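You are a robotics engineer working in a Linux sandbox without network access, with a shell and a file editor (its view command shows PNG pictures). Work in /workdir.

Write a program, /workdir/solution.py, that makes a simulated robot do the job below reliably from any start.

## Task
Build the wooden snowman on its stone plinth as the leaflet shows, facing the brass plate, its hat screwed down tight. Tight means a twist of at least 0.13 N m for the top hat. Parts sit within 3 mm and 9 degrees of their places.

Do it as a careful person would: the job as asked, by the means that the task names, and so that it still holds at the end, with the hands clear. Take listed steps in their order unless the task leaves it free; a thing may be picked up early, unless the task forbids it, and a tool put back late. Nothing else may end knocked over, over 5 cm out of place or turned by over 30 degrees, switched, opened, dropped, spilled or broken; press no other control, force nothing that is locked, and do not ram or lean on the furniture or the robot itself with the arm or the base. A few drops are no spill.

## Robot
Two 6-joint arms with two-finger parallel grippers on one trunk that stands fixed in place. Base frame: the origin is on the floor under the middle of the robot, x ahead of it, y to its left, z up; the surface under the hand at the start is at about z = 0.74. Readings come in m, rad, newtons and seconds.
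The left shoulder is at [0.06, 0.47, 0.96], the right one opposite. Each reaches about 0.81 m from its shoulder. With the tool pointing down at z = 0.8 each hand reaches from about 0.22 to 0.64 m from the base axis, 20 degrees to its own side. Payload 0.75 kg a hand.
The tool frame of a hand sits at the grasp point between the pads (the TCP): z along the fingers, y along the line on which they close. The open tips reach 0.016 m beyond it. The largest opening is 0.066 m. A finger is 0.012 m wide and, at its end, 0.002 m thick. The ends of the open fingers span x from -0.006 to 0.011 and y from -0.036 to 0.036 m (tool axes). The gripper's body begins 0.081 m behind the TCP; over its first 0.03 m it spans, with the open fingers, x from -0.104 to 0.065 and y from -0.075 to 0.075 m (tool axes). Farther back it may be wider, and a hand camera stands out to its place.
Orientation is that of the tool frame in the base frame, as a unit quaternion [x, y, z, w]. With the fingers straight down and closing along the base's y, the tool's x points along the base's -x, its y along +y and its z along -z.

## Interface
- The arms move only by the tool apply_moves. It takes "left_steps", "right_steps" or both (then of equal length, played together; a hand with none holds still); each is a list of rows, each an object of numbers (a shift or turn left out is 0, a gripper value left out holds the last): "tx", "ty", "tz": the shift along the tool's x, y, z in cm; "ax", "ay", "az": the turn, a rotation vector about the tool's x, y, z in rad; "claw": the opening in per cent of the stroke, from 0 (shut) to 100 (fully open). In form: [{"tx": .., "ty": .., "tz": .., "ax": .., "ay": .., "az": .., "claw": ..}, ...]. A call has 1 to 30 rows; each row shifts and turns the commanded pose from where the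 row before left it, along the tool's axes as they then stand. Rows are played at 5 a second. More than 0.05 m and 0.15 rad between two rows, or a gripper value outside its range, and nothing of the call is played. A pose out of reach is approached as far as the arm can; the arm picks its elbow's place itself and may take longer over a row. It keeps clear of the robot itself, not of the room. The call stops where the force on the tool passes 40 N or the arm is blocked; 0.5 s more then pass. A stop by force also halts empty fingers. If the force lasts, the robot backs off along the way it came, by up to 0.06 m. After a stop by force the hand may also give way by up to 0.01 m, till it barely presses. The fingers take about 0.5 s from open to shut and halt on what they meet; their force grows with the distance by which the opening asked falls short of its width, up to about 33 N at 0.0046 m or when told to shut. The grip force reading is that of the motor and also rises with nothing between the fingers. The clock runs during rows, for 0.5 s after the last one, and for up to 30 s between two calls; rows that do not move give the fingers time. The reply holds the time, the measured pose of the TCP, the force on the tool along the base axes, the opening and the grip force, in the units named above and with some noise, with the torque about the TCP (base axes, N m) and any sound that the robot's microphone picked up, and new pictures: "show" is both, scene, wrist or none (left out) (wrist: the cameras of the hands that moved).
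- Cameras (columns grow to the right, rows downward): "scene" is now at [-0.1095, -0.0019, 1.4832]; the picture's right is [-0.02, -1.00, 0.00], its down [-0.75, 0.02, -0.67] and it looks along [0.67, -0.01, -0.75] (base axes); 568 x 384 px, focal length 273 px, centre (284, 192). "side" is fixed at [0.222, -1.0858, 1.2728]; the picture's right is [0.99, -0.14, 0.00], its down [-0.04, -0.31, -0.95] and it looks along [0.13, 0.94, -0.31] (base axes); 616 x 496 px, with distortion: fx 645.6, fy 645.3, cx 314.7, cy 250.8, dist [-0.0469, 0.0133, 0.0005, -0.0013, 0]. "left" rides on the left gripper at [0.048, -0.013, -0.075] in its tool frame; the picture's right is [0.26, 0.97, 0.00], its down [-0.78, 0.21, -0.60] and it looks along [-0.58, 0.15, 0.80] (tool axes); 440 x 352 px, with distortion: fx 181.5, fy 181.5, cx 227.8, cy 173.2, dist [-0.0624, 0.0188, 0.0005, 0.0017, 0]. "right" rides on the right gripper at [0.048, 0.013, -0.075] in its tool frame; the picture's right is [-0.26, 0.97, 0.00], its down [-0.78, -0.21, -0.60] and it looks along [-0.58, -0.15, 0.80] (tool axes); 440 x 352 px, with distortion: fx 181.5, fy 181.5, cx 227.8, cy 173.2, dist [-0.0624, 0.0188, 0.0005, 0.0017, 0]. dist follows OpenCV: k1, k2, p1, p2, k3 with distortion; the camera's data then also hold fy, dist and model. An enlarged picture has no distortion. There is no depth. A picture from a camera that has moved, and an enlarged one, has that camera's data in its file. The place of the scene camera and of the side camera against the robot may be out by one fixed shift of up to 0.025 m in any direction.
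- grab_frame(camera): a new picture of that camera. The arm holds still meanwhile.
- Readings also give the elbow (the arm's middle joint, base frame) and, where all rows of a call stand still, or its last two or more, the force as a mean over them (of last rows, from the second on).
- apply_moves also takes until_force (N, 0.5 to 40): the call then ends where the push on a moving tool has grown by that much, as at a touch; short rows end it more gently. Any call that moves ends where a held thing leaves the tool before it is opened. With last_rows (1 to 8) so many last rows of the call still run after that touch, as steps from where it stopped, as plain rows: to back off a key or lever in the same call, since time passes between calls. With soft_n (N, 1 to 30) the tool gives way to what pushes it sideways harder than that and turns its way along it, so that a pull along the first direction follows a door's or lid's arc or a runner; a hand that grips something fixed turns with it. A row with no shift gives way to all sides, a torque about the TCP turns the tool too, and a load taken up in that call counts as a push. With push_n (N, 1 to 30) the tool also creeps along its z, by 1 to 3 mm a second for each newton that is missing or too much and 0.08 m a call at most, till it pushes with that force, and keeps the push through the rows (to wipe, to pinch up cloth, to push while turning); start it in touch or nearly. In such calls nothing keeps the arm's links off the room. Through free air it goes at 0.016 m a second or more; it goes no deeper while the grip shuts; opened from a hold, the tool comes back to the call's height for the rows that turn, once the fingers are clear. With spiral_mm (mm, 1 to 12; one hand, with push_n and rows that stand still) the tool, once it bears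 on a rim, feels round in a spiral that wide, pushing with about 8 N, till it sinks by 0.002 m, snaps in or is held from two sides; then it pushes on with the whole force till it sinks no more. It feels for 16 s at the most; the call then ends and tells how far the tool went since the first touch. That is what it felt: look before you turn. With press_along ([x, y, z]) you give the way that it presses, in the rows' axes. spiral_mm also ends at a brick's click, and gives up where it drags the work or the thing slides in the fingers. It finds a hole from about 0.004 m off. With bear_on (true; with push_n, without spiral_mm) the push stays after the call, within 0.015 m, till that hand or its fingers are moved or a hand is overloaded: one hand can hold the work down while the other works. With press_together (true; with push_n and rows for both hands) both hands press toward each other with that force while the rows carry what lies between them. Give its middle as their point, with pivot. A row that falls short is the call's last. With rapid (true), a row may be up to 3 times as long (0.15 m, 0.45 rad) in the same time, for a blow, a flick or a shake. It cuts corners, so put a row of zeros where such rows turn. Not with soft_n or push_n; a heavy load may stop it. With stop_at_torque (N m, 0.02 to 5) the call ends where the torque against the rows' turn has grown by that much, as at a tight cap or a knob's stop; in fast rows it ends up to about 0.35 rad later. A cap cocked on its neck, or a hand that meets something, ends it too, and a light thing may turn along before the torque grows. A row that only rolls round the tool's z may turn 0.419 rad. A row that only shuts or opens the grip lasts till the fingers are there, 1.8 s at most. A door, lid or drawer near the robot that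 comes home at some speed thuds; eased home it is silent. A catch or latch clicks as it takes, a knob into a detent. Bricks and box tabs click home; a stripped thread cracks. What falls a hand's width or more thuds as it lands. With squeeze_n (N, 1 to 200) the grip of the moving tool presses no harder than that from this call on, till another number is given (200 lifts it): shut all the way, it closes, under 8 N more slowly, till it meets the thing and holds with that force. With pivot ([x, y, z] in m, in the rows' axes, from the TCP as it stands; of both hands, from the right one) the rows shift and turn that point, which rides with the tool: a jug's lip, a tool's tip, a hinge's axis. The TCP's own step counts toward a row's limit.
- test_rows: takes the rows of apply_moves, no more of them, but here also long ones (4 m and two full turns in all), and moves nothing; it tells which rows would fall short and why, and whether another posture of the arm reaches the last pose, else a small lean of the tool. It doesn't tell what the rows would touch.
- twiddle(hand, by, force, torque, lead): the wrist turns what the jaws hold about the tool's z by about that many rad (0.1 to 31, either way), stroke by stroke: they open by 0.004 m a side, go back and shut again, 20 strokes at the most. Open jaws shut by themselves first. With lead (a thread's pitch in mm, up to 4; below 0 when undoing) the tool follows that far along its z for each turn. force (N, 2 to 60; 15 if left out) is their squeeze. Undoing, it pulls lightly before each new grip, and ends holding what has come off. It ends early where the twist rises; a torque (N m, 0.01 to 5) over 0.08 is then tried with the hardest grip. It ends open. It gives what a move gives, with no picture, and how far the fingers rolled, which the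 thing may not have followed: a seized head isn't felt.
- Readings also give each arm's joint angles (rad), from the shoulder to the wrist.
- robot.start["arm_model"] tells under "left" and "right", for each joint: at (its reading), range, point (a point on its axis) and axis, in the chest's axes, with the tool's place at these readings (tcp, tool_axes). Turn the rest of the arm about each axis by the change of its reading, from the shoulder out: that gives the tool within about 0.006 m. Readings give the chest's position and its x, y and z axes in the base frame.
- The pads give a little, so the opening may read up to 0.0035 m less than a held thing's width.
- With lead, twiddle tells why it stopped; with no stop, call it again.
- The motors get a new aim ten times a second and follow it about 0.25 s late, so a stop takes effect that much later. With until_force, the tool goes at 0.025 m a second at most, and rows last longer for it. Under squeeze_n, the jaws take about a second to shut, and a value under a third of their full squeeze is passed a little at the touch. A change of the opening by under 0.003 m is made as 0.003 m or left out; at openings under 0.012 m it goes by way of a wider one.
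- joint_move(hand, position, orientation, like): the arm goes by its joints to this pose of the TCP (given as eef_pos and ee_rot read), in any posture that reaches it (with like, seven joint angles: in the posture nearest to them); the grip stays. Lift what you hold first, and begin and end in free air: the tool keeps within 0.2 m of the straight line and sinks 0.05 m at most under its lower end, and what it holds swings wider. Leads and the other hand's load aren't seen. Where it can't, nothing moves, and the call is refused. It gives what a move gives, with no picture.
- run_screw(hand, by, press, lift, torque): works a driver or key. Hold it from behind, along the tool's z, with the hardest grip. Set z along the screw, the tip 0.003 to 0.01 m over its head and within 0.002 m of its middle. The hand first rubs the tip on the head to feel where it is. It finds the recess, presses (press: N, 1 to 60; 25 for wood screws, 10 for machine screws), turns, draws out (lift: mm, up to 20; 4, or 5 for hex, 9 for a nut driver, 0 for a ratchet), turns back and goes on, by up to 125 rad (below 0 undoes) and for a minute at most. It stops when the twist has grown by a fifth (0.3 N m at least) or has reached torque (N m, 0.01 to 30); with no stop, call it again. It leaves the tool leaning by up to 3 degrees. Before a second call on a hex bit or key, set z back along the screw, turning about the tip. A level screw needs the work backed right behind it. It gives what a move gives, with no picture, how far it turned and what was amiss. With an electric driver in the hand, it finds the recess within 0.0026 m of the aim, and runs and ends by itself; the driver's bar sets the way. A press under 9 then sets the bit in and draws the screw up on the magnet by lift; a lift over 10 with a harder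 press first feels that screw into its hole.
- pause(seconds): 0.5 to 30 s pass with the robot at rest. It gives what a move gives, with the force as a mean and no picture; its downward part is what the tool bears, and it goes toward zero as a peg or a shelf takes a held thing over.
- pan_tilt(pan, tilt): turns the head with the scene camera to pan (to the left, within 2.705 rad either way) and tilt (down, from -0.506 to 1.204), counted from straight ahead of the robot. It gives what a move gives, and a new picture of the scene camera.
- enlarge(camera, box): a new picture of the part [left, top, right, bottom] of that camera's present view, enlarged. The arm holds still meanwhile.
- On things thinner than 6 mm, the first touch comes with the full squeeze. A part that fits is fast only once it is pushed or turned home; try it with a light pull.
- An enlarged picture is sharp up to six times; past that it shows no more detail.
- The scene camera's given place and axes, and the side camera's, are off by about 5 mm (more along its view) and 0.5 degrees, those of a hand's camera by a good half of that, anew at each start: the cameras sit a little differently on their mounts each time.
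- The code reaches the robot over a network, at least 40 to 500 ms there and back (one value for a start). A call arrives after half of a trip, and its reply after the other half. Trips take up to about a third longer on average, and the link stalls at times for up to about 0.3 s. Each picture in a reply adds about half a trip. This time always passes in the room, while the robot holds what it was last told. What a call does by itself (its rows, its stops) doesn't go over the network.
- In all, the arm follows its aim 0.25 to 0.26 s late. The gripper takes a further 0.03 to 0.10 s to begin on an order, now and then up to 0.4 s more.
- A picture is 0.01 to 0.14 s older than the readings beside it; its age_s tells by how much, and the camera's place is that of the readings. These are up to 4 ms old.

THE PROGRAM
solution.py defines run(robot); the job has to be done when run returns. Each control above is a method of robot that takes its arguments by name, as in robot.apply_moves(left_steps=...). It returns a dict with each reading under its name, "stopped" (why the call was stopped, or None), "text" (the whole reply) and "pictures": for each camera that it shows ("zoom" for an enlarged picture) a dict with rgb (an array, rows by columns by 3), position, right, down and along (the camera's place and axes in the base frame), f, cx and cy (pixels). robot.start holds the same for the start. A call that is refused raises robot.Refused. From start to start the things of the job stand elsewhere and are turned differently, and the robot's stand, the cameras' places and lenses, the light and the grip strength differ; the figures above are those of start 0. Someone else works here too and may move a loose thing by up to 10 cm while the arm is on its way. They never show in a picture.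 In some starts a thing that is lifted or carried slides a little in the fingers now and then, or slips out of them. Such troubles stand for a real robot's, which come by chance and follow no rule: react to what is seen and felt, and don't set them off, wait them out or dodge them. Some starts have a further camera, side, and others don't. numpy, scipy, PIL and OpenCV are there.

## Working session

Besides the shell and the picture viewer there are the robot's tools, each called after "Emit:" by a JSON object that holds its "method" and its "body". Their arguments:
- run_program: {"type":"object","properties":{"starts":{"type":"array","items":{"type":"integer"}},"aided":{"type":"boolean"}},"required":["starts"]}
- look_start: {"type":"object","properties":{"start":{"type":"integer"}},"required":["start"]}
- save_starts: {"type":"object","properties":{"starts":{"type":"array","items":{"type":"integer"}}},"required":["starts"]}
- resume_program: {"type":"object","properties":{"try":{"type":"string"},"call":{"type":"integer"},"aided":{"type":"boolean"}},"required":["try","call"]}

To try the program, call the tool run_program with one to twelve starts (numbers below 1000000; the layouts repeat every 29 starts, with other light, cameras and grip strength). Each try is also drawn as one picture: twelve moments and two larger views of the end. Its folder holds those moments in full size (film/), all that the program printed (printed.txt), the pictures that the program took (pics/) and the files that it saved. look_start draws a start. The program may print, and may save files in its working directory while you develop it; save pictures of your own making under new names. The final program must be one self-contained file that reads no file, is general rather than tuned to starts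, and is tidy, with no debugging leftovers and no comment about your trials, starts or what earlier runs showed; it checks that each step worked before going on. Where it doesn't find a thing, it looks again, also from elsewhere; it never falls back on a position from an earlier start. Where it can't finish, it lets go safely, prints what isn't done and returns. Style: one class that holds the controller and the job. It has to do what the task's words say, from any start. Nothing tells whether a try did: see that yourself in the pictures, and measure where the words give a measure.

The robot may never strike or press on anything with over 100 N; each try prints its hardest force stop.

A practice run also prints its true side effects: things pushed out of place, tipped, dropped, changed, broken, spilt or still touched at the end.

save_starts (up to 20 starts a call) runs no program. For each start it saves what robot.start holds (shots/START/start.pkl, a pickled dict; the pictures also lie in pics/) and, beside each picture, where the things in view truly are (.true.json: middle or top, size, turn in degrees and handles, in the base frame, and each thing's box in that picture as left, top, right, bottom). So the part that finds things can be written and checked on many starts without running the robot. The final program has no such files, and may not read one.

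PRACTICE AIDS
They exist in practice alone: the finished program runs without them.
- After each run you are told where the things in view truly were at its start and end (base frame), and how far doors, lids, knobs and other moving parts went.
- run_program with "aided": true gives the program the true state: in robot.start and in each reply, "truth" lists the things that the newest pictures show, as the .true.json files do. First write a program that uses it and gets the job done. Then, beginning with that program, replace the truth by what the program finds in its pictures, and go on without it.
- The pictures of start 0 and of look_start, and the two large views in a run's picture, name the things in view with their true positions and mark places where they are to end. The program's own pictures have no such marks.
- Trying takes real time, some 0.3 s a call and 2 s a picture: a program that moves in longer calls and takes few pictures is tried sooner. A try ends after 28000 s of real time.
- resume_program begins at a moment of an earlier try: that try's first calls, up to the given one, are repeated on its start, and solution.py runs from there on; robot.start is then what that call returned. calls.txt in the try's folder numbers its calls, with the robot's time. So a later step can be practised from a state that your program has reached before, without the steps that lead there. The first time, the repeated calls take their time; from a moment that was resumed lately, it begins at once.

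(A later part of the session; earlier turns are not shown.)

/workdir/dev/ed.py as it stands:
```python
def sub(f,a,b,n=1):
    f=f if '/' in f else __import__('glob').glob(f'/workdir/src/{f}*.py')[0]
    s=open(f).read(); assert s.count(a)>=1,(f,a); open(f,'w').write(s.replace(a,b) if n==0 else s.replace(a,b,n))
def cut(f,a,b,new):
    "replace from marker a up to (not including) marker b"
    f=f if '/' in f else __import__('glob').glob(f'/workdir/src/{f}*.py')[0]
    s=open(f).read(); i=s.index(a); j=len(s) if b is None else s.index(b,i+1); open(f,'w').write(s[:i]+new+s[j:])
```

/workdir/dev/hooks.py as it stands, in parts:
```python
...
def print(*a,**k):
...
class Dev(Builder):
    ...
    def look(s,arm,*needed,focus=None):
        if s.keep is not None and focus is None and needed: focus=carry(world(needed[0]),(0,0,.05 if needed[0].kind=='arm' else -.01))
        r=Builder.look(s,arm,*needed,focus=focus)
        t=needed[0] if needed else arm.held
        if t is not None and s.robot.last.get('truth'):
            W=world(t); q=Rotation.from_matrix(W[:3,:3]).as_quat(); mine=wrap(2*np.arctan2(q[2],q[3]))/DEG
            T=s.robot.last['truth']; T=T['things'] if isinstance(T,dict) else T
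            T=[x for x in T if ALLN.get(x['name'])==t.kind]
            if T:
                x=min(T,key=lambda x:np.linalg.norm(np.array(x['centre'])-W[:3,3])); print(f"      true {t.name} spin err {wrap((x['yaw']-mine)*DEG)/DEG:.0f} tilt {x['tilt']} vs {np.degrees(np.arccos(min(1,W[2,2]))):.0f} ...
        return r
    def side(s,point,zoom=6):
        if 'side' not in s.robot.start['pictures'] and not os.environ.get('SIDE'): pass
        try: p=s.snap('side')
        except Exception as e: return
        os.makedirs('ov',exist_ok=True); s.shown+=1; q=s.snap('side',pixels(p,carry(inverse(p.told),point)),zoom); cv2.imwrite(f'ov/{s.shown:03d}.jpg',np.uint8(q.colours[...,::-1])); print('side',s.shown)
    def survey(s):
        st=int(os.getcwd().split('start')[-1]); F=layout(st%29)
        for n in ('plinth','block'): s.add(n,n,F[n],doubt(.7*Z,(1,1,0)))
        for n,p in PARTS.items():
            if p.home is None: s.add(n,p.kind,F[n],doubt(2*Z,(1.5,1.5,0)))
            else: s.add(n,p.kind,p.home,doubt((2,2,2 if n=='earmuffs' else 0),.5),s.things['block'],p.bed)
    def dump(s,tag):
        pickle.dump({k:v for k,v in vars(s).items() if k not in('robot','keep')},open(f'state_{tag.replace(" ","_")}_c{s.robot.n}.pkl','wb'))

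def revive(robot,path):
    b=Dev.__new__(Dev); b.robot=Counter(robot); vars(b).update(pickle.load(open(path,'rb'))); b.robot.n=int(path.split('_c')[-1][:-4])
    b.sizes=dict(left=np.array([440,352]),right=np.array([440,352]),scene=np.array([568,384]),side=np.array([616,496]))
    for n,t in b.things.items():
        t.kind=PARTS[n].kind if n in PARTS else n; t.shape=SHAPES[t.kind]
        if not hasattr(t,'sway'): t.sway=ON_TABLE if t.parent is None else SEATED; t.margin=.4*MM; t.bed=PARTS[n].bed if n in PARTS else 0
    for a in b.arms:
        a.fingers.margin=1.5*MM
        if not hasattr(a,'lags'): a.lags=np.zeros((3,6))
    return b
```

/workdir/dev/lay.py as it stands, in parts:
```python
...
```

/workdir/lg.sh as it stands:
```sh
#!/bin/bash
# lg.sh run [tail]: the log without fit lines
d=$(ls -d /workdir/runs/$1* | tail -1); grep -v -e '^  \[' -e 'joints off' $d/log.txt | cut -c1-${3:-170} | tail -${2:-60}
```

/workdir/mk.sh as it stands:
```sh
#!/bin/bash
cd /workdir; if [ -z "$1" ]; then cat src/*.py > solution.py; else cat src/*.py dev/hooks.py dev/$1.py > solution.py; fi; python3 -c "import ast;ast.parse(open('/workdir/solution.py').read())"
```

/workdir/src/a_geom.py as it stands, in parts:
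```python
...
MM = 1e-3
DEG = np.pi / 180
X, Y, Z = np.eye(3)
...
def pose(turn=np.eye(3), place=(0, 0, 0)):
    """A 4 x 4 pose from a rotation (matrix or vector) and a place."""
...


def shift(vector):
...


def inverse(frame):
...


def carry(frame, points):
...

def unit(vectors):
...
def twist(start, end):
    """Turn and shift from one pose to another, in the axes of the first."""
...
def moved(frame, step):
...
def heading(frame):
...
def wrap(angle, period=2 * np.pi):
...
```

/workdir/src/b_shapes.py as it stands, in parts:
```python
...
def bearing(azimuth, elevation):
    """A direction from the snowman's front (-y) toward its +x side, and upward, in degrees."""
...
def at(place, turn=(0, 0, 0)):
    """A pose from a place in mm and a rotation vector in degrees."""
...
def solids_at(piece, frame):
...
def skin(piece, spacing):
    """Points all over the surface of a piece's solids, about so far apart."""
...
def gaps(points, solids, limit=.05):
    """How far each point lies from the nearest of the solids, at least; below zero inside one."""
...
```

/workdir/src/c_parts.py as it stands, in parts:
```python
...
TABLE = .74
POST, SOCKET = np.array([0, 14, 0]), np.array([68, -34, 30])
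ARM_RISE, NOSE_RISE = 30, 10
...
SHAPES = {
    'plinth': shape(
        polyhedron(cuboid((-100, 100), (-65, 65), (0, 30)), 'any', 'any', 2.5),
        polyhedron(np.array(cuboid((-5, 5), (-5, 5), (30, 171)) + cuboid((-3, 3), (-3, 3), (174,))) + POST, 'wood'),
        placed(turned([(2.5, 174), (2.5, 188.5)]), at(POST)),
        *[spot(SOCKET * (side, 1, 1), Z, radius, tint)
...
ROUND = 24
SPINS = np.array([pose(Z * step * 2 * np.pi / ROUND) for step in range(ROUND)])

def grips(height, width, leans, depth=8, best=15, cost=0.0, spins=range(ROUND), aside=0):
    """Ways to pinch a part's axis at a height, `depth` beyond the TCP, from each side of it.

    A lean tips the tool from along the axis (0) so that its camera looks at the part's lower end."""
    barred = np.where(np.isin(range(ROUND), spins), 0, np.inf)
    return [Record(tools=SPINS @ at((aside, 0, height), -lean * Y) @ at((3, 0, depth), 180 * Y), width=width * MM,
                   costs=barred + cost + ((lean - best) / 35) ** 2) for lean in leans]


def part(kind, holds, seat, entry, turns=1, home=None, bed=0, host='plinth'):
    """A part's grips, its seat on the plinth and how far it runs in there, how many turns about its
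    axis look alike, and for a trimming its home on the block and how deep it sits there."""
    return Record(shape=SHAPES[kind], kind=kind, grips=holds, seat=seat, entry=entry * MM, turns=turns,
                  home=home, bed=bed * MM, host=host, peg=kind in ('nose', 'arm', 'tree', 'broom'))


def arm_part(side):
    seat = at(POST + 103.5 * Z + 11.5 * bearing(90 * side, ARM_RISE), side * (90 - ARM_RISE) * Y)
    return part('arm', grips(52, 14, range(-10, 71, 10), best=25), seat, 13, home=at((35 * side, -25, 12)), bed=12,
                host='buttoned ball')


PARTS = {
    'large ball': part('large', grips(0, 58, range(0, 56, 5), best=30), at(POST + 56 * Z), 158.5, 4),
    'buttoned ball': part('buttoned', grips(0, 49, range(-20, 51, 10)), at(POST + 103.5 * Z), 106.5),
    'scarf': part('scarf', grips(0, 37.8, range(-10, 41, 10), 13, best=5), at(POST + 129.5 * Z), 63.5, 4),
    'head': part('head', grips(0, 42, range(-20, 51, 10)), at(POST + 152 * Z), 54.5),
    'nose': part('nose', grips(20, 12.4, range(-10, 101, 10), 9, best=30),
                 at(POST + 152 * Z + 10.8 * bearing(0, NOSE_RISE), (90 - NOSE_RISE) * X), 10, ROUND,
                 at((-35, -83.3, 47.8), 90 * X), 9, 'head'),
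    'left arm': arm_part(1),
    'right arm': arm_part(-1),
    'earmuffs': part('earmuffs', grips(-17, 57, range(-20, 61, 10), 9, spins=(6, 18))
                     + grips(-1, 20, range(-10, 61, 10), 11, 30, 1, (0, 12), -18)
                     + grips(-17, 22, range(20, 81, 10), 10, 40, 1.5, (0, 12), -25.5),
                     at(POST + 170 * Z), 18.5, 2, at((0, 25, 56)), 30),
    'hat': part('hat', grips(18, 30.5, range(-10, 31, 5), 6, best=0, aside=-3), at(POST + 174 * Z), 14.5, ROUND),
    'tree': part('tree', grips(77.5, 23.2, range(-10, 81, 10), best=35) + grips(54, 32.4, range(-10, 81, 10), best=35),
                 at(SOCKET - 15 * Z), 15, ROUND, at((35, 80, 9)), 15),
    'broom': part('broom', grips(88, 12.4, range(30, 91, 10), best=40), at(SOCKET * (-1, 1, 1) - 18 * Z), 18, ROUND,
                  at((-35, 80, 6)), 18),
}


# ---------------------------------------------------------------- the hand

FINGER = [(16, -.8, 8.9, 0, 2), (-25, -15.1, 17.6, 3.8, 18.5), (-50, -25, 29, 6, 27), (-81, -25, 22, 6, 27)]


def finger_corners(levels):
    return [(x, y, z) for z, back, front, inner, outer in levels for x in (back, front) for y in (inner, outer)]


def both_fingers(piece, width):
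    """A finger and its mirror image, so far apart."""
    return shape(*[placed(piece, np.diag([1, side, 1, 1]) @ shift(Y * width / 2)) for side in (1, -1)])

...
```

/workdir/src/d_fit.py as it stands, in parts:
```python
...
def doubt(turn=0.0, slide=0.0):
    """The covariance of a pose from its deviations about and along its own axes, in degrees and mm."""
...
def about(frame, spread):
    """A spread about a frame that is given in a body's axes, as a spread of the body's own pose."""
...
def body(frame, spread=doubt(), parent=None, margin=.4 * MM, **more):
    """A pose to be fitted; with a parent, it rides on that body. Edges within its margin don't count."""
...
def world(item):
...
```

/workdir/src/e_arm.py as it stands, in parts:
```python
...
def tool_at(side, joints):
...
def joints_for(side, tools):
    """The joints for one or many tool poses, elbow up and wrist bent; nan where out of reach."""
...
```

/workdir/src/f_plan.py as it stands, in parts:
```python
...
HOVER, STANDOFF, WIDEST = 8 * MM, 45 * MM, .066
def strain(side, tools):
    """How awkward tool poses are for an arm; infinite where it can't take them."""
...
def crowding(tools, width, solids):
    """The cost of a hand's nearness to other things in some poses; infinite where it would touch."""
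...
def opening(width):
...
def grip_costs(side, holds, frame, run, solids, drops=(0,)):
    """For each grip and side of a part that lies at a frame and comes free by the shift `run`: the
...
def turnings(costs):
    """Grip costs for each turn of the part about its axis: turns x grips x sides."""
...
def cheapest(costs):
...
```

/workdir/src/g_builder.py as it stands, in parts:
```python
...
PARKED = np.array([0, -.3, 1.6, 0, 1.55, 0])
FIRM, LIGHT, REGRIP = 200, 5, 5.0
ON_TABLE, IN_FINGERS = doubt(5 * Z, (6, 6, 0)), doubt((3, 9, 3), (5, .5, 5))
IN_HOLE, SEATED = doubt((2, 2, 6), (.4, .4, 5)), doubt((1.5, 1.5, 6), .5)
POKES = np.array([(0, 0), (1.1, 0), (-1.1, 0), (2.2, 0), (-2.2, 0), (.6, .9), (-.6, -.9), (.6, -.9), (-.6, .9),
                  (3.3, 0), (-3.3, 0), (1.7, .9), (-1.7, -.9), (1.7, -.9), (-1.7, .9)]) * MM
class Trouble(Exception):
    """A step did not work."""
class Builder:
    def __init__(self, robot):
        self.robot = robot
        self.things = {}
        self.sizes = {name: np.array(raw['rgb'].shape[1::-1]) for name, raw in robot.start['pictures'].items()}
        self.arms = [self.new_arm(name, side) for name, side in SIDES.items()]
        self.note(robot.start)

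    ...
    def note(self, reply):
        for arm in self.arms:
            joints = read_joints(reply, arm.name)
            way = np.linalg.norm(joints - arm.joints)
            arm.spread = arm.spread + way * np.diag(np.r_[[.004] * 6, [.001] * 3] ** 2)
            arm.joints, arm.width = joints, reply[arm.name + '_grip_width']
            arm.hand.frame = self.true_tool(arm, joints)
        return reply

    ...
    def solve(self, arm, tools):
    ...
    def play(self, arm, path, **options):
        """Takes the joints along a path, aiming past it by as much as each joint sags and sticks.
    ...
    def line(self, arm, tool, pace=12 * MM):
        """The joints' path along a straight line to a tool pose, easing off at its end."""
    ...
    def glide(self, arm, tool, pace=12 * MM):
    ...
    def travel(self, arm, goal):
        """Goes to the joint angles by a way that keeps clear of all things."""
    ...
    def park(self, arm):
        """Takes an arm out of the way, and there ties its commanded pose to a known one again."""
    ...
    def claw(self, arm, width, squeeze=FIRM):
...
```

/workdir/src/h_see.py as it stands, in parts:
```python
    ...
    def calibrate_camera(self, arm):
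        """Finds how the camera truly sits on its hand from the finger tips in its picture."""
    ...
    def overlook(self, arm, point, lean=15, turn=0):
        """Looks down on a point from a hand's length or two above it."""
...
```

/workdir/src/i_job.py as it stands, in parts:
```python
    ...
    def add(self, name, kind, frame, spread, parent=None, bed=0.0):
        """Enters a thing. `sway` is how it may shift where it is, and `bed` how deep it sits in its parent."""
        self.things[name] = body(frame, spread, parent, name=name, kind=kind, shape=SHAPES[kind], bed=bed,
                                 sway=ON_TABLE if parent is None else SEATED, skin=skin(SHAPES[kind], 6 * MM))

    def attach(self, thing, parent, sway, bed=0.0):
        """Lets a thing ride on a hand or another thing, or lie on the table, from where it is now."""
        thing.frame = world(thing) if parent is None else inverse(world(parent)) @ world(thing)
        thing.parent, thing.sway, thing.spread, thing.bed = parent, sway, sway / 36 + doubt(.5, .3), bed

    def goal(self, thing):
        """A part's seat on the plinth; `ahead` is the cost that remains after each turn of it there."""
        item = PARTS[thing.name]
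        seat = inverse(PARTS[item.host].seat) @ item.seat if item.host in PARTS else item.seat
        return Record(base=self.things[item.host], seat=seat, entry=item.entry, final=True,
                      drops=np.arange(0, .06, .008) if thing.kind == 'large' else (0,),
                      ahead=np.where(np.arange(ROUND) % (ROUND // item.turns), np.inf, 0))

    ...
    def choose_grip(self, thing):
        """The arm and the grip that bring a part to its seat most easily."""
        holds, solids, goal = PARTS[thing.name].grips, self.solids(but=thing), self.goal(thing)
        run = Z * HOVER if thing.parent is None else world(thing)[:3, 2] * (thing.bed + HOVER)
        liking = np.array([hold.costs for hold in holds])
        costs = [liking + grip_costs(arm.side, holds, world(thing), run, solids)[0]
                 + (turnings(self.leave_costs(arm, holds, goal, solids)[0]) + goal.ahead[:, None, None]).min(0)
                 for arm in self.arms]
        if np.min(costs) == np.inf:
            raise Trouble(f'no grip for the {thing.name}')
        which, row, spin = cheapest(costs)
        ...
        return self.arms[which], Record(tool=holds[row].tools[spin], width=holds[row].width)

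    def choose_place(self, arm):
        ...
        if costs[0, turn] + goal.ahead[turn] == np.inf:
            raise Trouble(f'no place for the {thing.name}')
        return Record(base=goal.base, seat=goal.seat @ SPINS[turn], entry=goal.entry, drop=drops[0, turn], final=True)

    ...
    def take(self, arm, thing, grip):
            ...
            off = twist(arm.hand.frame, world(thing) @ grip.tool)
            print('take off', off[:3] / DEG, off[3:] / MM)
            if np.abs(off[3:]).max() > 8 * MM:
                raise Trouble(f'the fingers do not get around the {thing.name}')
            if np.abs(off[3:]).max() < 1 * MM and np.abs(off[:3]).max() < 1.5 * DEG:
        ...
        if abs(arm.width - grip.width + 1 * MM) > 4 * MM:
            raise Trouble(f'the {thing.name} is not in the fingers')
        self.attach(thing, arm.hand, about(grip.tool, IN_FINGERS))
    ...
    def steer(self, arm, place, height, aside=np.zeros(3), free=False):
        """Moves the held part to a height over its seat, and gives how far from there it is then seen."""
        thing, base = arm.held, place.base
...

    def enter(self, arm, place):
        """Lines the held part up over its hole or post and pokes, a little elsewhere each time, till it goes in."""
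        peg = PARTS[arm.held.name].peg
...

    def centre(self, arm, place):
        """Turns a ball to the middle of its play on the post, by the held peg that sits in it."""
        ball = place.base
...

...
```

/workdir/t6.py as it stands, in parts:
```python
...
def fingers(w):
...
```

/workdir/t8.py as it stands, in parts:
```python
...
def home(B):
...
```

```bash
cd /workdir; ./lg.sh 030 220 180 | grep -v 'true hat'
```

```text
[-0.86 -0.6  -0.34 -0.07  0.19  0.45  0.71  0.97  1.23  1.5   1.76  2.02  2.28  2.54  2.81  3.07 -2.95 -2.69 -2.43 -2.17 -1.91 -1.65 -1.38 -1.12] 11
stroke 0 hat [-0.07 -0.08  0.   -0.1  -0.09  5.09] [(0.834, -94.0), (0.9, -94.0), (0.936, -94.0)] off [ 0.3   0.14  0.3   0.31 -0.97 -1.5 ]
 w 0.0297 3.9
   lag -3.5 tq -0.05 [2.8, -3.7, 7.7]
   lag -5.9 tq -0.042 [-16.5, 14.9, -0.5]
   lag -6.3 tq -0.035 [-4.3, 5.1, 4.2]
   lag -5.8 tq -0.004 [-6.4, 6.3, 0.3]
stroke 1 hat [-0.08 -0.12  0.   -0.11 -0.13  5.03] [(0.834, -94.0), (0.9, -94.0), (0.936, 40.0)] off [ 0.25  0.09  0.08 -0.21 -0.61 -1.17]
 w 0.0304 3.3
   lag 0.8 tq 0.046 [4.4, -5.2, 8.7]
   lag -6.2 tq -0.068 [-3.8, 3.4, 3.3]
   lag -4.8 tq -0.081 [-7.9, 7.0, 0.0]
   lag -5.1 tq 0.01 [-5.8, 6.5, 0.7]
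stroke 2 hat [-0.07 -0.18 -0.   -0.11 -0.15  5.02] [(0.834, -94.0), (0.9, -94.0), (0.935, -173.0)] off [ 0.23 -0.04  0.26  0.6  -0.86 -0.63]
 w 0.0295 6.2
   lag -5.6 tq -0.031 [-6.9, 7.5, -9.5]
   lag -5.9 tq -0.06 [-1.5, 2.9, -8.0]
   lag -5.5 tq -0.102 [-4.6, 3.7, -8.3]
   lag -8.0 tq -0.066 [-5.3, 4.2, -14.2]
stroke 3 hat [-0.08 -0.2   0.   -0.11 -0.16  4.94] [(0.834, -94.0), (0.9, -94.0), (0.934, -38.0)] off [ 0.07  0.07  0.08  0.13  0.63 -0.25]
 w 0.0295 3.3
   lag -3.8 tq -0.066 [11.8, -11.2, -0.5]
   lag -0.8 tq -0.017 [-12.0, 10.6, 0.9]
   lag -2.0 tq -0.036 [-7.4, 7.1, -0.3]
   lag -2.6 tq -0.071 [-12.3, 12.1, 0.1]
stroke 4 hat [-0.08 -0.22 -0.   -0.11 -0.19  4.73] [(0.834, -94.0), (0.9, -94.0), (0.934, 99.0)] off [ 0.25  0.06  0.05  0.06 -1.31 -1.02]
 w 0.0299 3.8
   lag -1.1 tq -0.059 [7.0, -6.4, 7.3]
   lag -2.3 tq -0.039 [-10.1, 9.0, -0.1]
   lag -2.4 tq -0.08 [11.3, -10.2, -1.3]
   lag -0.5 tq -0.069 [-12.2, 10.4, 0.3]
stroke 5 hat [-0.09 -0.27  0.   -0.12 -0.2   4.54] [(0.834, -94.0), (0.9, -94.0), (0.933, -123.0)] off [-0.11 -0.17 -0.02 -0.36  0.64  0.27]
 w 0.0295 3.3
   lag -0.5 tq -0.029 [3.7, -3.6, 8.1]
   lag -4.2 tq -0.054 [1.3, -1.4, -2.5]
   lag -4.4 tq -0.059 [-15.1, 13.7, 0.2]
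   lag -5.5 tq -0.049 [-12.1, 11.4, -6.0]
stroke 6 hat [-0.09 -0.29 -0.   -0.13 -0.21  4.45] [(0.834, -94.0), (0.9, -94.0), (0.933, 10.0)] off [-0.04  0.16  0.11  0.28 -0.74  0.01]
 w 0.0297 5.8
   lag -6.8 tq -0.049 [-0.8, 1.4, 5.5]
   lag -3.5 tq -0.027 [-4.7, 3.5, 3.3]
   lag -6.6 tq -0.09 [-6.4, 6.6, 1.3]
   lag -4.9 tq -0.092 [1.3, -2.3, -1.6]
stroke 7 hat [-0.11 -0.31 -0.   -0.14 -0.21  4.21] [(0.834, -94.0), (0.9, -95.0), (0.932, -107.0)] off [ 0.02 -0.09 -0.11  0.04 -0.85 -0.02]
 w 0.0297 4.1
   lag -3.9 tq -0.043 [4.7, -4.6, 8.3]
   lag -3.2 tq -0.097 [-4.3, 3.3, 0.0]
   lag -3.5 tq -0.114 [-9.2, 8.5, 0.8]
   lag -3.4 tq -0.071 [6.4, -5.0, 0.0]
stroke 8 hat [-0.15 -0.34 -0.   -0.14 -0.2   3.81] [(0.834, -94.0), (0.9, -95.0), (0.932, -117.0)] off [-0.01 -0.2   0.02 -0.06 -0.06  0.52]
 w 0.0295 4.1
   lag -1.6 tq -0.065 [-0.8, 0.5, 4.3]
   lag -4.6 tq -0.112 [10.8, -10.0, -2.3]
   lag -4.7 tq -0.058 [1.8, -3.7, -2.0]
   lag 0.2 tq -0.027 [-1.7, 2.5, -4.5]
stroke 9 hat [-0.18 -0.36 -0.   -0.14 -0.19  3.58] [(0.834, -94.0), (0.9, -95.0), (0.932, -120.0)] off [-0.05 -0.22 -0.33 -0.41  0.44 -0.22]
 w 0.0293 3.1
   lag -4.2 tq -0.093 [5.3, -4.7, -0.6]
   lag -0.8 tq -0.078 [-9.7, 10.0, 0.2]
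   lag 1.8 tq -0.061 [1.6, -3.5, -1.9]
   lag -2.4 tq -0.045 [7.6, -6.9, 0.0]
stroke 10 hat [-0.19 -0.37 -0.   -0.14 -0.19  3.5 ] [(0.834, -94.0), (0.9, -95.0), (0.932, -120.0)] off [ 0.07  0.04  0.1  -0.47 -0.93  0.95]
 w 0.0297 4.0
   lag 1.1 tq -0.087 [-1.6, 1.0, 5.3]
   lag -3.8 tq -0.043 [7.8, -7.3, -1.8]
   lag 0.2 tq -0.021 [-4.9, 3.0, -7.1]
   lag -4.0 tq -0.02 [-10.0, 8.5, -3.0]
stroke 11 hat [-0.2  -0.38 -0.   -0.14 -0.19  3.44] [(0.834, -94.0), (0.9, -95.0), (0.932, -121.0)] off [ 0.07 -0.11 -0.05 -0.33 -0.18  0.55]
 w 0.0297 4.6
   lag -1.3 tq -0.096 [3.7, -4.3, 7.5]
   lag 3.8 tq -0.109 [6.0, -6.5, -4.4]
   lag -6.2 tq -0.074 [5.4, -6.3, -0.1]
   lag 0.9 tq -0.055 [-0.6, 1.0, -4.1]
hat [-0.21 -0.39 -0.   -0.15 -0.18  3.36] [(0.834, -94.0), (0.9, -96.0), (0.932, -122.0)]
   lag -6.8 q 2.006 tq -0.181 [(0.834, -94.0), (0.9, -96.0), (0.932, -122.0)]
   lag -12.3 q 1.991 tq -0.212 [(0.834, -94.0), (0.9, -96.0), (0.932, -123.0)]
   lag -10.3 q 1.969 tq -0.237 [(0.834, -94.0), (0.9, -96.0), (0.932, -124.0)]
   lag -11.0 q 1.95 tq -0.224 [(0.834, -94.0), (0.9, -96.0), (0.932, -125.0)]
   lag -8.4 q 1.927 tq -0.24 [(0.834, -94.0), (0.9, -96.0), (0.932, -127.0)]
   lag -10.6 q 1.91 tq -0.295 [(0.834, -94.0), (0.9, -96.0), (0.932, -128.0)]
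   lag -9.7 q 1.889 tq -0.264 [(0.834, -94.0), (0.9, -96.0), (0.932, -129.0)]
   lag -15.6 q 1.875 tq -0.309 [(0.834, -94.0), (0.9, -96.0), (0.932, -130.0)]
   lag -20.0 q 1.859 tq -0.356 [(0.834, -94.0), (0.9, -96.0), (0.932, -131.0)]
   lag -10.5 q 1.829 tq -0.33 [(0.834, -94.0), (0.9, -97.0), (0.932, -132.0)]
   lag -16.4 q 1.815 tq -0.314 [(0.834, -94.0), (0.9, -97.0), (0.932, -133.0)]
   lag -15.5 q 1.794 tq -0.343 [(0.834, -94.0), (0.9, -97.0), (0.932, -134.0)]
   lag -15.8 q 1.775 tq -0.365 [(0.834, -94.0), (0.9, -97.0), (0.932, -135.0)]
   lag -22.0 q 1.761 tq -0.414 [(0.834, -94.0), (0.9, -97.0), (0.932, -136.0)]
   lag -19.6 q 1.738 tq -0.383 [(0.834, -94.0), (0.9, -97.0), (0.932, -137.0)]
   lag -24.9 q 1.724 tq -0.437 [(0.834, -94.0), (0.9, -97.0), (0.932, -138.0)]
   lag -19.1 q 1.698 tq -0.456 [(0.834, -94.0), (0.9, -97.0), (0.932, -139.0)]
   lag -22.5 q 1.681 tq -0.467 [(0.834, -94.0), (0.9, -97.0), (0.932, -140.0)]
   lag -25.9 q 1.665 tq -0.466 [(0.834, -94.0), (0.9, -98.0), (0.932, -141.0)]
   lag -29.3 q 1.648 tq -0.508 [(0.834, -94.0), (0.9, -98.0), (0.932, -142.0)]
   lag -28.4 q 1.627 tq -0.484 [(0.834, -94.0), (0.9, -98.0), (0.932, -143.0)]
   lag -25.1 q 1.604 tq -0.519 [(0.834, -94.0), (0.9, -98.0), (0.932, -143.0)]
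   lag -19.3 q 1.578 tq -0.457 [(0.834, -94.0), (0.9, -98.0), (0.932, -144.0)]
   lag -25.5 q 1.564 tq -0.461 [(0.834, -94.0), (0.9, -98.0), (0.932, -144.0)]
   lag -19.5 q 1.538 tq -0.472 [(0.834, -94.0), (0.9, -98.0), (0.932, -145.0)]
   lag -26.4 q 1.525 tq -0.486 [(0.834, -94.0), (0.9, -98.0), (0.932, -145.0)]
   lag -23.9 q 1.503 tq -0.442 [(0.834, -94.0), (0.9, -98.0), (0.932, -145.0)]
   lag -19.5 q 1.478 tq -0.43 [(0.834, -94.0), (0.9, -98.0), (0.932, -146.0)]
   lag -25.7 q 1.465 tq -0.444 [(0.834, -94.0), (0.9, -99.0), (0.932, -146.0)]
   lag -21.4 q 1.44 tq -0.461 [(0.834, -94.0), (0.9, -99.0), (0.932, -146.0)]
   lag -18.9 q 1.418 tq -0.412 [(0.834, -94.0), (0.9, -99.0), (0.932, -146.0)]
   lag -17.9 q 1.397 tq -0.408 [(0.834, -94.0), (0.9, -99.0), (0.932, -147.0)]
   lag -18.7 q 1.378 tq -0.37 [(0.834, -94.0), (0.9, -99.0), (0.932, -147.0)]
   lag -19.8 q 1.359 tq -0.39 [(0.834, -94.0), (0.9, -99.0), (0.932, -147.0)]
   lag -16.2 q 1.335 tq -0.332 [(0.834, -94.0), (0.9, -99.0), (0.932, -147.0)]
   lag -13.2 q 1.312 tq -0.321 [(0.834, -94.0), (0.9, -99.0), (0.932, -148.0)]
   lag -11.5 q 1.29 tq -0.353 [(0.834, -94.0), (0.9, -99.0), (0.932, -148.0)]
   lag -12.1 q 1.271 tq -0.323 [(0.834, -94.0), (0.9, -99.0), (0.932, -148.0)]
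   lag -11.3 q 1.25 tq -0.366 [(0.834, -94.0), (0.9, -99.0), (0.932, -148.0)]
   lag -13.2 q 1.232 tq -0.261 [(0.834, -94.0), (0.9, -99.0), (0.932, -148.0)]
```

```bash
cd /workdir; cp -r src /tmp/src_bak1; cat > /tmp/e.py <<'EOF'
exec(open('/workdir/dev/ed.py').read())
cut('c_','def part(','def arm_part','''def part(kind, holds, seat, entry, turns=1, home=None, peg=0, host='plinth', drops=(0,)):
    """A part's grips, its seat on the plinth and how far it runs in there, how many turns about its axis
    look alike, a trimming's home on the block, its peg's length, and from how high it may be let go."""
    return Record(kind=kind, grips=holds, seat=seat, entry=entry * MM, turns=turns, home=home, peg=peg * MM,
                  host=host, drops=np.multiply(drops, MM), snug=peg > 0 or kind == 'hat')


def hole(mouth, depth, host='block'):
    return Record(mouth=mouth, depth=depth * MM, host=host)


''')
cut('c_','def arm_part','# ---------------------------------------------------------------- the hand','''def arm_part(side):
    seat = at(POST + 103.5 * Z + 11.5 * bearing(90 * side, ARM_RISE), side * (90 - ARM_RISE) * Y)
    return part('arm', grips(52, 14, range(-10, 71, 10), best=25), seat, 13, 1, hole(at((35 * side, -25, 24)), 12), 37,
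                'buttoned ball')


PARTS = {
    'large ball': part('large', grips(0, 58, range(0, 56, 5), best=30), at(POST + 56 * Z), 158.5, 4,
                       drops=range(0, 60, 8)),
    'buttoned ball': part('buttoned', grips(0, 49, range(-20, 51, 10)), at(POST + 103.5 * Z), 106.5),
    'scarf': part('scarf', grips(0, 37.8, range(-10, 41, 10), 13, best=5), at(POST + 129.5 * Z), 63.5, 4),
    'head': part('head', grips(0, 42, range(-20, 51, 10)), at(POST + 152 * Z), 54.5),
    'nose': part('nose', grips(20, 12.4, range(-10, 101, 10), 9, best=30),
                 at(POST + 152 * Z + 10.8 * bearing(0, NOSE_RISE), (90 - NOSE_RISE) * X), 10, ROUND,
                 hole(at((-35, -92.3, 47.8), 90 * X), 9), 10, 'head'),
    'left arm': arm_part(1),
    'right arm': arm_part(-1),
    'earmuffs': part('earmuffs', grips(-17, 57, range(-20, 61, 10), 9, spins=(6, 18))
                     + grips(-1, 20, range(-10, 61, 10), 11, 30, 1, (0, 12), -18)
                     + grips(-17, 22, range(20, 81, 10), 10, 40, 1.5, (0, 12), -25.5),
                     at(POST + 170 * Z), 18.5, 2, hole(at((0, 25, 86)), 30)),
    'hat': part('hat', grips(20, 30.5, range(-10, 31, 5), 6, best=0, aside=-3), at(POST + 174 * Z), 14.5, ROUND,
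                drops=(4.5,)),
    'tree': part('tree', grips(77.5, 23.2, range(-10, 81, 10), best=35) + grips(54, 32.4, range(-10, 81, 10), best=35),
                 at(SOCKET - 15 * Z), 15, ROUND, hole(at((35, 80, 24)), 15), 15),
    'broom': part('broom', grips(88, 12.4, range(30, 91, 10), best=40), at(SOCKET * (-1, 1, 1) - 18 * Z), 18, ROUND,
                  hole(at((-35, 80, 24)), 18), 83),
}
UPRIGHT_HOLES = [PARTS[name].home for name in ('left arm', 'right arm', 'tree', 'broom')] + [
    hole(at(SOCKET * (side, 1, 1)), 18, 'plinth') for side in (1, -1)]
STANDS = {'plinth': 2, 'block': 0, 'leaflet': 0, 'large': 26, 'buttoned': 21.5, 'head': 18, 'scarf': 4.5, 'hat': 0,
          'earmuffs': 29.1}


def standing(kind, x, y, turn=0.0):
    """The pose of a thing that stands upright on the table."""
    return pose(Z * turn, (x, y, TABLE + STANDS[kind] * MM))


''')
sub('c_',"def grips(height, width, leans, depth=8, best=15, cost=0.0, spins=range(ROUND), aside=0):","def grips(height, width, leans, depth=8, best=15, cost=0.0, spins=range(ROUND), aside=0):")
sub('g_',"""reply[arm.name + '_grip_width']
""","""reply[arm.name + '_grip_width']
            arm.torque = np.dot(reply[arm.name + '_wrist_torque'], tool_at(arm.side, joints)[:3, 2])
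""")
sub('g_',"FIRM, LIGHT, REGRIP = 200, 5, 5.0","FIRM, CLUTCH, LIGHT = 200, 17, 5\nREGRIP, TIGHT = 5.0, .2")
sub('g_',"IN_HOLE, SEATED = doubt((2, 2, 6), (.4, .4, 5)), doubt((1.5, 1.5, 6), .5)","IN_HOLE, SEATED = doubt((2, 2, 6), (.4, .4, 5)), doubt((1.5, 1.5, 6), .5)\nON_THREAD = doubt((.5, .5, 0), (.2, .2, 2))")
EOF
python3 /tmp/e.py
cat > src/i_plan.py <<'EOF'
    # ------------------------------------------------------------ choosing the way for a part

    def add(self, name, frame, spread, parent=None, bed=0.0):
        """Enters a thing. `sway` is how it may shift where it is, and `bed` how deep it sits in its parent."""
        kind = PARTS[name].kind if name in PARTS else name
        self.things[name] = body(frame, spread, parent, name=name, kind=kind, shape=SHAPES[kind], bed=bed,
                                 sway=ON_TABLE if parent is None else SEATED, skin=skin(SHAPES[kind], 6 * MM))
        return self.things[name]

    def attach(self, thing, parent, sway, bed=0.0):
        """Lets a thing ride on a hand or another thing, or lie on the table, from where it is now."""
        thing.frame = world(thing) if parent is None else inverse(world(parent)) @ world(thing)
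        thing.parent, thing.sway, thing.spread, thing.bed = parent, sway, sway / 16, bed

    def seat(self, place, height=0.0):
        return (place.seat if place.base is None else world(place.base) @ place.seat) @ shift(Z * height)

    def goal(self, thing):
        """A part's seat on the plinth; `ahead` is the cost that remains after each turn of it there."""
        item = PARTS[thing.name]
        seat = inverse(PARTS[item.host].seat) @ item.seat if item.host in PARTS else item.seat
        return Record(base=self.things[item.host], seat=seat, entry=item.entry, drops=item.drops, final=True,
                      ahead=np.where(np.arange(ROUND) % (ROUND // item.turns), np.inf, 0))

    def misfit(self, thing):
        """How a part lies against the nearest of its right poses on the plinth, as a twist; and that pose."""
        item = PARTS[thing.name]
        seats = world(self.things['plinth']) @ item.seat @ SPINS[::ROUND // item.turns]
        offs = np.array([twist(seat, world(thing)) for seat in seats])
        turn = np.linalg.norm(offs[:, :3], axis=1).argmin()
        return offs[turn] * (1, 1, item.turns < ROUND, 1, 1, 1), turn * (ROUND // item.turns)

    def entered(self, thing):
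        """Whether a part is on its post or in its hole, though maybe not all the way or turned amiss."""
        off = twist(self.seat(self.goal(thing)), world(thing))
        return np.hypot(*off[3:5]) < 4 * MM and -4 * MM < off[5] < PARTS[thing.name].entry - 2 * MM

    def stopovers(self, thing):
        """Places where a part can wait for a new grip: empty holes for a peg, else free spots on the table."""
        item, solids, places = PARTS[thing.name], self.solids(but=thing), []
        for hole in UPRIGHT_HOLES + [item.home] * (thing.kind == 'nose') if item.peg else ():
            base, entry = self.things[hole.host], min(hole.depth, item.peg)
            if gaps(carry(world(base) @ hole.mouth, [Z * 5 * MM]), solids)[0] > 2 * MM:
                places.append(Record(base=base, seat=hole.mouth @ shift(-Z * entry), entry=entry))
        if not item.peg:
            places = [Record(base=None, seat=standing(thing.kind, *spot), entry=0.0) for spot in self.free_spots(thing)]
        return [Record(**vars(place), drops=(0,), final=False, ahead=np.full(ROUND, np.inf)) for place in places]

    def free_spots(self, thing):
        """The roomiest spots of bare table to the left, in the middle and to the right."""
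        solids = [s for other in self.things.values() if other is not thing for s in solids_at(other.shape, world(other))]
        room = gaps(self.bare + Z * 15 * MM, solids, .1)
        spots = []
        for middle in ((.36, .22), (.3, 0), (.45, 0), (.36, -.22)):
            merit = np.where(room > 45 * MM, room - .3 * np.linalg.norm(self.bare[:, :2] - middle, axis=1), -np.inf)
            if np.isfinite(merit).any() and tuple(self.bare[merit.argmax(), :2]) not in spots:
                spots.append(tuple(self.bare[merit.argmax(), :2]))
        return spots

    def leave_costs(self, arm, holds, place, solids):
        frame = self.seat(place)
        return grip_costs(arm.side, holds, frame, frame[:3, 2] * (place.entry + HOVER), solids, place.drops)

    def routes(self, thing, detours):
        """The places where a part can go next, and the cost of bringing it home by each arm, grip and side."""
        holds, solids = PARTS[thing.name].grips, self.solids(but=thing)
        places = [self.goal(thing)] + (self.stopovers(thing) if detours else [])
        costs = [np.array([turnings(self.leave_costs(arm, holds, place, solids)[0]) for arm in self.arms]) for place in places]
        for _ in range(3):
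            rest = np.min([(cost + place.ahead[:, None, None]).min(1) for cost, place in zip(costs, places)], axis=0)
            rest += [hold.costs for hold in holds]
            for cost, place in zip(costs[1:], places[1:]):
                place.ahead = REGRIP + (cost + rest[:, None]).min((0, 2, 3))
        return places, rest

    def choose_grip(self, thing):
        """The arm and the grip that bring a part to its seat most easily."""
        holds, solids = PARTS[thing.name].grips, self.solids(but=thing)
        run = world(thing)[:3, 2] * (thing.bed + HOVER) if thing.bed else Z * HOVER
        taking = np.array([grip_costs(arm.side, holds, world(thing), run, solids)[0] for arm in self.arms])
        for detours in (False, True):
            thing.places, rest = self.routes(thing, detours)
            if (taking + rest).min() < REGRIP:
                break
        if (taking + rest).min() == np.inf:
            raise Trouble(f'no grip for the {thing.name}')
        which, row, spin = cheapest(taking + rest)
        print('PLAN', thing.name, (taking + rest).min(), self.arms[which].name, np.degrees(np.arccos(-holds[row].tools[0, 2, 2])), holds[row].width)
        return self.arms[which], Record(tool=holds[row].tools[spin], width=holds[row].width)

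    def choose_place(self, arm):
        """Where the held part goes next, as it now lies in the fingers."""
        thing = arm.held
        hold, solids = Record(tools=SPINS @ inverse(thing.frame), width=arm.width + 1.5 * MM), self.solids(but=thing)
        for _ in range(2):
            costs, drops = np.swapaxes([self.leave_costs(arm, [hold], place, solids) for place in thing.places], 0, 1)[:, :, 0]
            costs += [place.ahead for place in thing.places]
            if costs.min() < np.inf:
                which, turn = cheapest(costs)
                place = thing.places[which]
                print('PLACE', which, turn, costs.min())
                return Record(base=place.base, seat=place.seat @ SPINS[turn], entry=place.entry,
                              drop=drops[which, turn], final=place.final)
            thing.places = self.routes(thing, True)[0]
        raise Trouble(f'no place for the {thing.name}')

    def choose_stroke(self, hat):
        """The arm, the first grip and the clockwise angle of the best stroke for turning the hat."""
        solids, options = self.solids(but=hat), []
        for arm, hold in itertools.product(self.arms, PARTS['hat'].grips):
            tools = world(hat) @ hold.tools
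            costs, joints = strain(arm.side, tools), joints_for(arm.side, tools)
            costs += [crowding([tool, tool @ shift(-Z * STANDOFF)], opening(hold.width), solids) if cost < np.inf else 0
                      for tool, cost in zip(tools, costs)]
            for first, count in itertools.product(range(ROUND), range(3, 22)):
                spins = first - np.arange(count + 1)
                if np.abs(np.diff(joints[spins], axis=0)).max() < .6:
                    cost = costs[spins].max() + 4 * hold.costs[0] + 12 / count
                    options.append((cost, arm, Record(tool=hold.tools[first], width=hold.width), count * 2 * np.pi / ROUND))
        cost, *stroke = min(options, key=lambda option: option[0], default=[np.inf])
        if cost == np.inf:
            raise Trouble('no hand can turn the hat')
        print('STROKE', cost, stroke[0].name, np.degrees(np.arccos(-stroke[1].tool[2, 2])), stroke[2])
        return stroke

EOF
rm src/i_job.py
cat > src/j_hands.py <<'EOF'
    # ------------------------------------------------------------ taking and fitting parts

    def approach(self, arm, thing, grip):
        """Brings the open fingers before a part, and then nearly around it."""
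        self.use(arm)
        self.claw(arm, opening(grip.width))
        self.travel(arm, self.solve(arm, world(thing) @ grip.tool @ shift(-Z * STANDOFF)))
        self.look(arm, thing)
        self.glide(arm, world(thing) @ grip.tool @ shift(-Z * 18 * MM))
        self.look(arm, thing)

    def shut_on(self, arm, thing, grip, squeeze):
        """Steers the open fingers to their place on a part and shuts them."""
        for _ in range(4):
            off = twist(arm.hand.frame, world(thing) @ grip.tool)
            if np.abs(off[3:]).max() < 1 * MM and np.abs(off[:3]).max() < 1.5 * DEG:
                break
            self.glide(arm, world(thing) @ grip.tool)
            self.look(arm, thing)
        off = twist(arm.hand.frame, world(thing) @ grip.tool)
        print('take off', _, off[:3] / DEG, off[3:] / MM)
        if np.abs(off[3:]).max() > 4 * MM:
            raise Trouble(f'the fingers do not get around the {thing.name}')
        self.claw(arm, 0, squeeze)
        print('width', arm.width, grip.width)
        if abs(arm.width - grip.width + 1 * MM) > 4 * MM:
            raise Trouble(f'the {thing.name} is not in the fingers')

    def grasp(self, arm, thing, grip):
        """Takes hold of a part where it is. One that sits in another is held lightly."""
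        self.approach(arm, thing, grip)
        self.shut_on(arm, thing, grip, LIGHT if thing.bed else FIRM)
        source = Record(base=thing.parent, seat=thing.frame, entry=thing.bed)
        self.attach(thing, arm.hand, about(grip.tool, IN_FINGERS))
        thing.frame = shift(-Y * carry(thing.frame, grip.tool[:3, 3])[1]) @ thing.frame
        arm.held = thing
        return source

    def lift(self, arm, source):
        """Lifts the held part, or draws it out of its hole in short steps and sees that the holder stays behind."""
        thing, first = arm.held, self.seat(source)
        before = thing.frame
        if source.entry:
            for height in np.arange(3 * MM, source.entry + 7 * MM, 4 * MM):
                self.play(arm, self.line(arm, first @ shift(Z * height) @ inverse(thing.frame), 4 * MM))
                source.base.spread = source.base.spread + source.base.sway / 16
                self.look(arm, thing)
                off = twist(self.seat(source), world(thing))
                print('draw', height, off / np.repeat([DEG, MM], 3), twist(first, self.seat(source)) / np.repeat([DEG, MM], 3))
                if off[5] < height - 5 * MM:
                    raise Trouble(f'the {thing.name} sticks in the {source.base.name}')
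            self.glide(arm, first @ shift(Z * (source.entry + 2 * HOVER)) @ inverse(thing.frame), 6 * MM)
            self.claw(arm, 0)
        else:
            self.glide(arm, shift(Z * 2 * HOVER) @ arm.hand.frame, 6 * MM)
        self.look(arm, thing)
        print('in hand', twist(before, thing.frame) / np.repeat([DEG, MM], 3), arm.width)

    def steer(self, arm, place, height, aside=np.zeros(3), free=False):
        """Moves the held part to a height over its seat, and gives how far from there it is then seen."""
        thing, base = arm.held, place.base
        path = self.line(arm, self.seat(place, height) @ shift(aside) @ inverse(thing.frame), (12 if free else 5) * MM)
        (self.follow if free else self.play)(arm, path)
        if not free and base and base.name in PARTS:
            base.spread = base.spread + doubt(1.5 * Z, .1)
        mouth = self.seat(place, place.entry - (0 if PARTS[thing.name].snug else 20 * MM))[:3, 3]
        self.look(arm, thing, *filter(None, [base]), focus=mouth)
        off = twist(self.seat(place) @ shift(aside), world(thing))
        print('steer', round(height / MM, 1), off / np.repeat([DEG, MM], 3), aside[:2] / MM, round(heading(base.frame) / DEG, 1) if base else '')
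        return off

    def enter(self, arm, place):
        """Lines the held part up over its hole or post and pokes, a little elsewhere each time, till it goes in."""
        thing, snug = arm.held, PARTS[arm.held.name].snug
        self.travel(arm, self.solve(arm, self.seat(place, place.entry + 2 * HOVER) @ inverse(thing.frame)))
        self.look(arm, thing)
        self.steer(arm, place, place.entry + HOVER, free=True)
        if not place.entry:
            return np.zeros(3)
        mouth = place.entry if snug else place.entry - 15.5 * MM
        for deep, across in POKES:
            ray = unit(carry(inverse(self.seat(place)), world(arm.camera)[:3, 3]) * (1, 1, 0))
            aside = ray * deep + np.cross(Z, ray) * across
            for height in (5, 3.5, 2.5, 2, 2):
                off = self.steer(arm, place, place.entry + height * MM, aside, free=True)
                if height < 5 and np.hypot(*off[3:5]) < (.6 if snug else 1) * MM and np.abs(off[:3]).max() < 2 * DEG:
                    break
            for push in (3, 6, 9):
                off = self.steer(arm, place, mouth - push * MM, aside)
                if off[5] < max(mouth - 3.3 * MM, 2 * MM):
                    return aside
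                if push > 3 and off[5] > mouth - .7 * MM:
                    break
            self.steer(arm, place, place.entry + 6 * MM, aside)
        raise Trouble(f'the {thing.name} does not go in')

    def push_home(self, arm, place, aside=np.zeros(3)):
        """Pushes the held part down to its seat, harder while it doesn't move."""
        thing, snug = arm.held, PARTS[arm.held.name].snug
        if snug:
            self.claw(arm, 0, LIGHT)
        height, push = twist(self.seat(place), world(thing))[5], 1 * MM
        for _ in range(16):
            aim = max(height - (6 if snug else 40) * MM, place.drop)
            before, height = height, self.steer(arm, place, aim - push, aside)[5]
            push += 2 * MM * (height > (before + aim) / 2 or aim == place.drop)
            if height < place.drop + .8 * MM or push > 12 * MM:
                break
        if place.base and place.base.name in PARTS:
            self.centre(arm, place)

    def centre(self, arm, place):
        """Turns a ball to the middle of its play on the post, by the held peg that sits in it."""
        ball = place.base
        for _ in range(3):
            off = twist(PARTS[ball.name].seat, ball.frame)[2]
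            if abs(off) < 1.5 * DEG:
                break
            self.steer(arm, Record(base=ball, seat=pose(-Z * off) @ place.seat, entry=place.entry), -1 * MM)

    def release(self, arm, place):
        """Lets the held part go at a place, backs off and looks how it sits there."""
        thing = arm.held
        self.claw(arm, opening(arm.width))
        arm.held = None
        self.attach(thing, place.base, IN_HOLE if place.entry else ON_TABLE, place.entry)
        off = twist(place.seat, thing.frame)
        thing.frame = moved(place.seat, Z[2] * off * (0, 0, 1, 0, 0, PARTS[thing.name].snug))
        self.glide(arm, arm.hand.frame @ shift(-Z * STANDOFF))
        self.look(arm, thing, focus=carry(world(thing), thing.skin.mean(0)))
        thing.sway = SEATED if place.entry else ON_TABLE
        print('left', twist(place.seat, thing.frame) / np.repeat([DEG, MM], 3))

    def adjust(self, thing):
        """Grips a part that has entered its place, and turns and pushes it home."""
        holds, solids, goal = PARTS[thing.name].grips, self.solids(but=thing), self.goal(thing)
        place = Record(base=goal.base, seat=goal.seat @ SPINS[self.misfit(thing)[1]], entry=goal.entry, drop=0.0)
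        costs = [grip_costs(arm.side, holds, world(thing), Z * 0, solids)[0] + [hold.costs for hold in holds]
                 + grip_costs(arm.side, holds, self.seat(place), Z * 0, solids)[0] for arm in self.arms]
        if np.min(costs) == np.inf:
            raise Trouble(f'no grip to set the {thing.name} right')
        which, row, spin = cheapest(costs)
        arm = self.arms[which]
        self.grasp(arm, thing, Record(tool=holds[row].tools[spin], width=holds[row].width))
        self.look(arm, thing)
        self.push_home(arm, place)
        self.release(arm, place)

    # ------------------------------------------------------------ screwing the hat down

    def turn_hat(self, arm, grip, angle):
        """Turns the hand clockwise about the hat's axis, and gives the twist that it then feels."""
        axis = arm.hand.frame @ inverse(grip.tool)
        angles = np.linspace(0, angle, 2 + int(abs(angle) / .125))[1:]
        self.play(arm, self.solve(arm, np.array([axis @ pose(-Z * part) @ grip.tool for part in angles])))
        return -arm.torque

    def felt_twist(self, arm):
        return -np.mean([self.note(self.robot.pause(seconds=.5)) and arm.torque for _ in range(3)])

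    def tighten(self, arm, grip, idle):
        """Turns the hat on by small steps with the hardest grip. Tells whether the twist has risen to tight."""
        self.claw(arm, 0)
        for step in range(10):
            self.turn_hat(arm, grip, .035)
            rise = self.felt_twist(arm) - idle
            print('   rise', rise)
            if rise > TIGHT or (step > 0 and rise < .06):
                break
        return rise > TIGHT

    def screw(self, hat):
        """Turns the hat down stroke by stroke, with a grip that slips before the thread could strip."""
        arm, grip, sweep = self.choose_stroke(hat)
        count = int(np.ceil((sweep - .3) / 1.5))
        hat.sway, twists = ON_THREAD, []
        self.approach(arm, hat, grip)
        for _ in range(int(9 * 2 * np.pi / (sweep - .3))):
            self.shut_on(arm, hat, grip, CLUTCH)
            for _ in range(count):
                twists.append(self.turn_hat(arm, grip, (sweep - .3) / count))
                idle = np.clip(np.median(twists), .03, .1)
                print('   twist', twists[-1], idle)
                if twists[-1] > idle + .1:
                    break
            down = twists[-1] > idle + .1 or self.misfit(hat)[0][5] < .8 * MM
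            tight = down and self.tighten(arm, grip, idle)
            self.claw(arm, opening(grip.width))
            hat.spread = hat.spread + ON_THREAD / 4
            if tight:
                self.glide(arm, arm.hand.frame @ shift(-Z * STANDOFF))
                self.look(arm, hat)
                return
            self.turn_hat(arm, grip, wrap(heading(inverse(world(hat) @ grip.tool @ inverse(grip.tool)) @ arm.hand.frame @ inverse(grip.tool)) + np.pi - .2) - np.pi + .2)
            self.look(arm, hat)
            print('hat', self.misfit(hat)[0] / np.repeat([DEG, MM], 3))
        raise Trouble('the hat does not come tight')

EOF
cat > src/k_job.py <<'EOF'
    # ------------------------------------------------------------ the job

    def use(self, arm):
        for other in self.arms:
            if other is not arm:
                self.park(other)

    def prepare(self):
        self.survey()
        for arm in self.arms:
            self.park(arm)
        for arm in self.arms:
            print('camera', self.calibrate_camera(arm))
            middle = world(self.things['plinth'])[:3, 3] + Y * arm.side * .08
            for lean, turn in ((10, 0), (30, -35 * arm.side)):
                self.overlook(arm, middle, lean, turn)
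            self.park(arm)

    def seated(self, thing):
        off = self.misfit(thing)[0] - Z[2] * np.r_[0, 0, 0, 0, 0, PARTS[thing.name].drops[0] * (not self.tight)]
        print('MISFIT', thing.name, off / np.repeat([DEG, MM], 3))
        return np.linalg.norm(off[:3]) < 6 * DEG and np.linalg.norm(off[3:]) < 2 * MM

    def mount(self, name):
        thing = self.things[name]
        for _ in range(6):
            if self.seated(thing):
                break
            if self.entered(thing):
                self.adjust(thing)
                continue
            arm, grip = self.choose_grip(thing)
            self.lift(arm, self.grasp(arm, thing, grip))
            place = self.choose_place(arm)
            self.push_home(arm, place, self.enter(arm, place))
            self.release(arm, place)
        if name == 'hat':
            self.screw(thing)
            self.tight = True
EOF
cat > /tmp/e.py <<'EOF'
exec(open('/workdir/dev/ed.py').read())
sub('j_',"moved(place.seat, Z[2] * off *","moved(place.seat, off *")
cut('j_',"            self.turn_hat(arm, grip, wrap(heading","            self.look(arm, hat)\n            print('hat'","""            gone = -heading(inverse(world(hat)) @ arm.hand.frame @ inverse(grip.tool))
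            self.turn_hat(arm, grip, -(gone % (2 * np.pi)))
""")
sub('k_',"- Z[2] * np.r_","- np.r_")
sub('g_',"        self.things = {}\n","        self.things, self.tight = {}, False\n")
h='/workdir/dev/hooks.py'
cut(h,"        for n in ('plinth','block'): s.add","    def dump","""        for n in ('plinth','block'): s.add(n,shift(Z*STANDS[n]*MM)@F[n],doubt(.7*Z,(1,1,0)))
        for n,p in PARTS.items():
            if p.home is None: s.add(n,F[n],doubt(2*Z,(1.5,1.5,0)))
            else: s.add(n,p.home.mouth@shift(-Z*p.home.depth),doubt((2,2,2 if n=='earmuffs' else 0),.5),s.things['block'],p.home.depth)
        s.bare=np.array([(x,y,TABLE) for x in np.arange(.25,.55,.02) for y in np.arange(-.3,.36,.02)])
""")
cut(h,"        if not hasattr(t,'sway')","    for a in b.arms:","")
sub(h,"    return b\n","""    if not hasattr(b,'tight'):
        b.tight=False; b.things['plinth'].frame=shift(Z*2*MM)@b.things['plinth'].frame
        for a in b.arms: a.error[8]+=.002
        b.bare=np.array([(x,y,TABLE) for x in np.arange(.25,.55,.02) for y in np.arange(-.3,.36,.02)])
    b.note(robot.start) if 'left_joint angles' in robot.start else None
    return b
""")
cut(h,"        t=needed[0] if needed else arm.held","    def side(","""        T=s.robot.last.get('truth')
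        if T and s.watch: print('      true',[(x['name'][:6],x['yaw']) for x in T if x['name'] in s.watch])
        return r
""")
EOF
python3 /tmp/e.py
cat > dev/e6.py <<'EOF'
def run(robot):
    b=revive(robot,glob.glob('/workdir/runs/026_start2/state_earmuffs*')[0]); b.watch=('mitten arm','top hat','earmuff band','snowman head')
    try:
        for n in list(PARTS)[8:]: b.mount(n); b.dump(n); b.watch=None
    except Exception: print(traceback.format_exc())
EOF
./mk.sh e6
```

```text
(no output)
```

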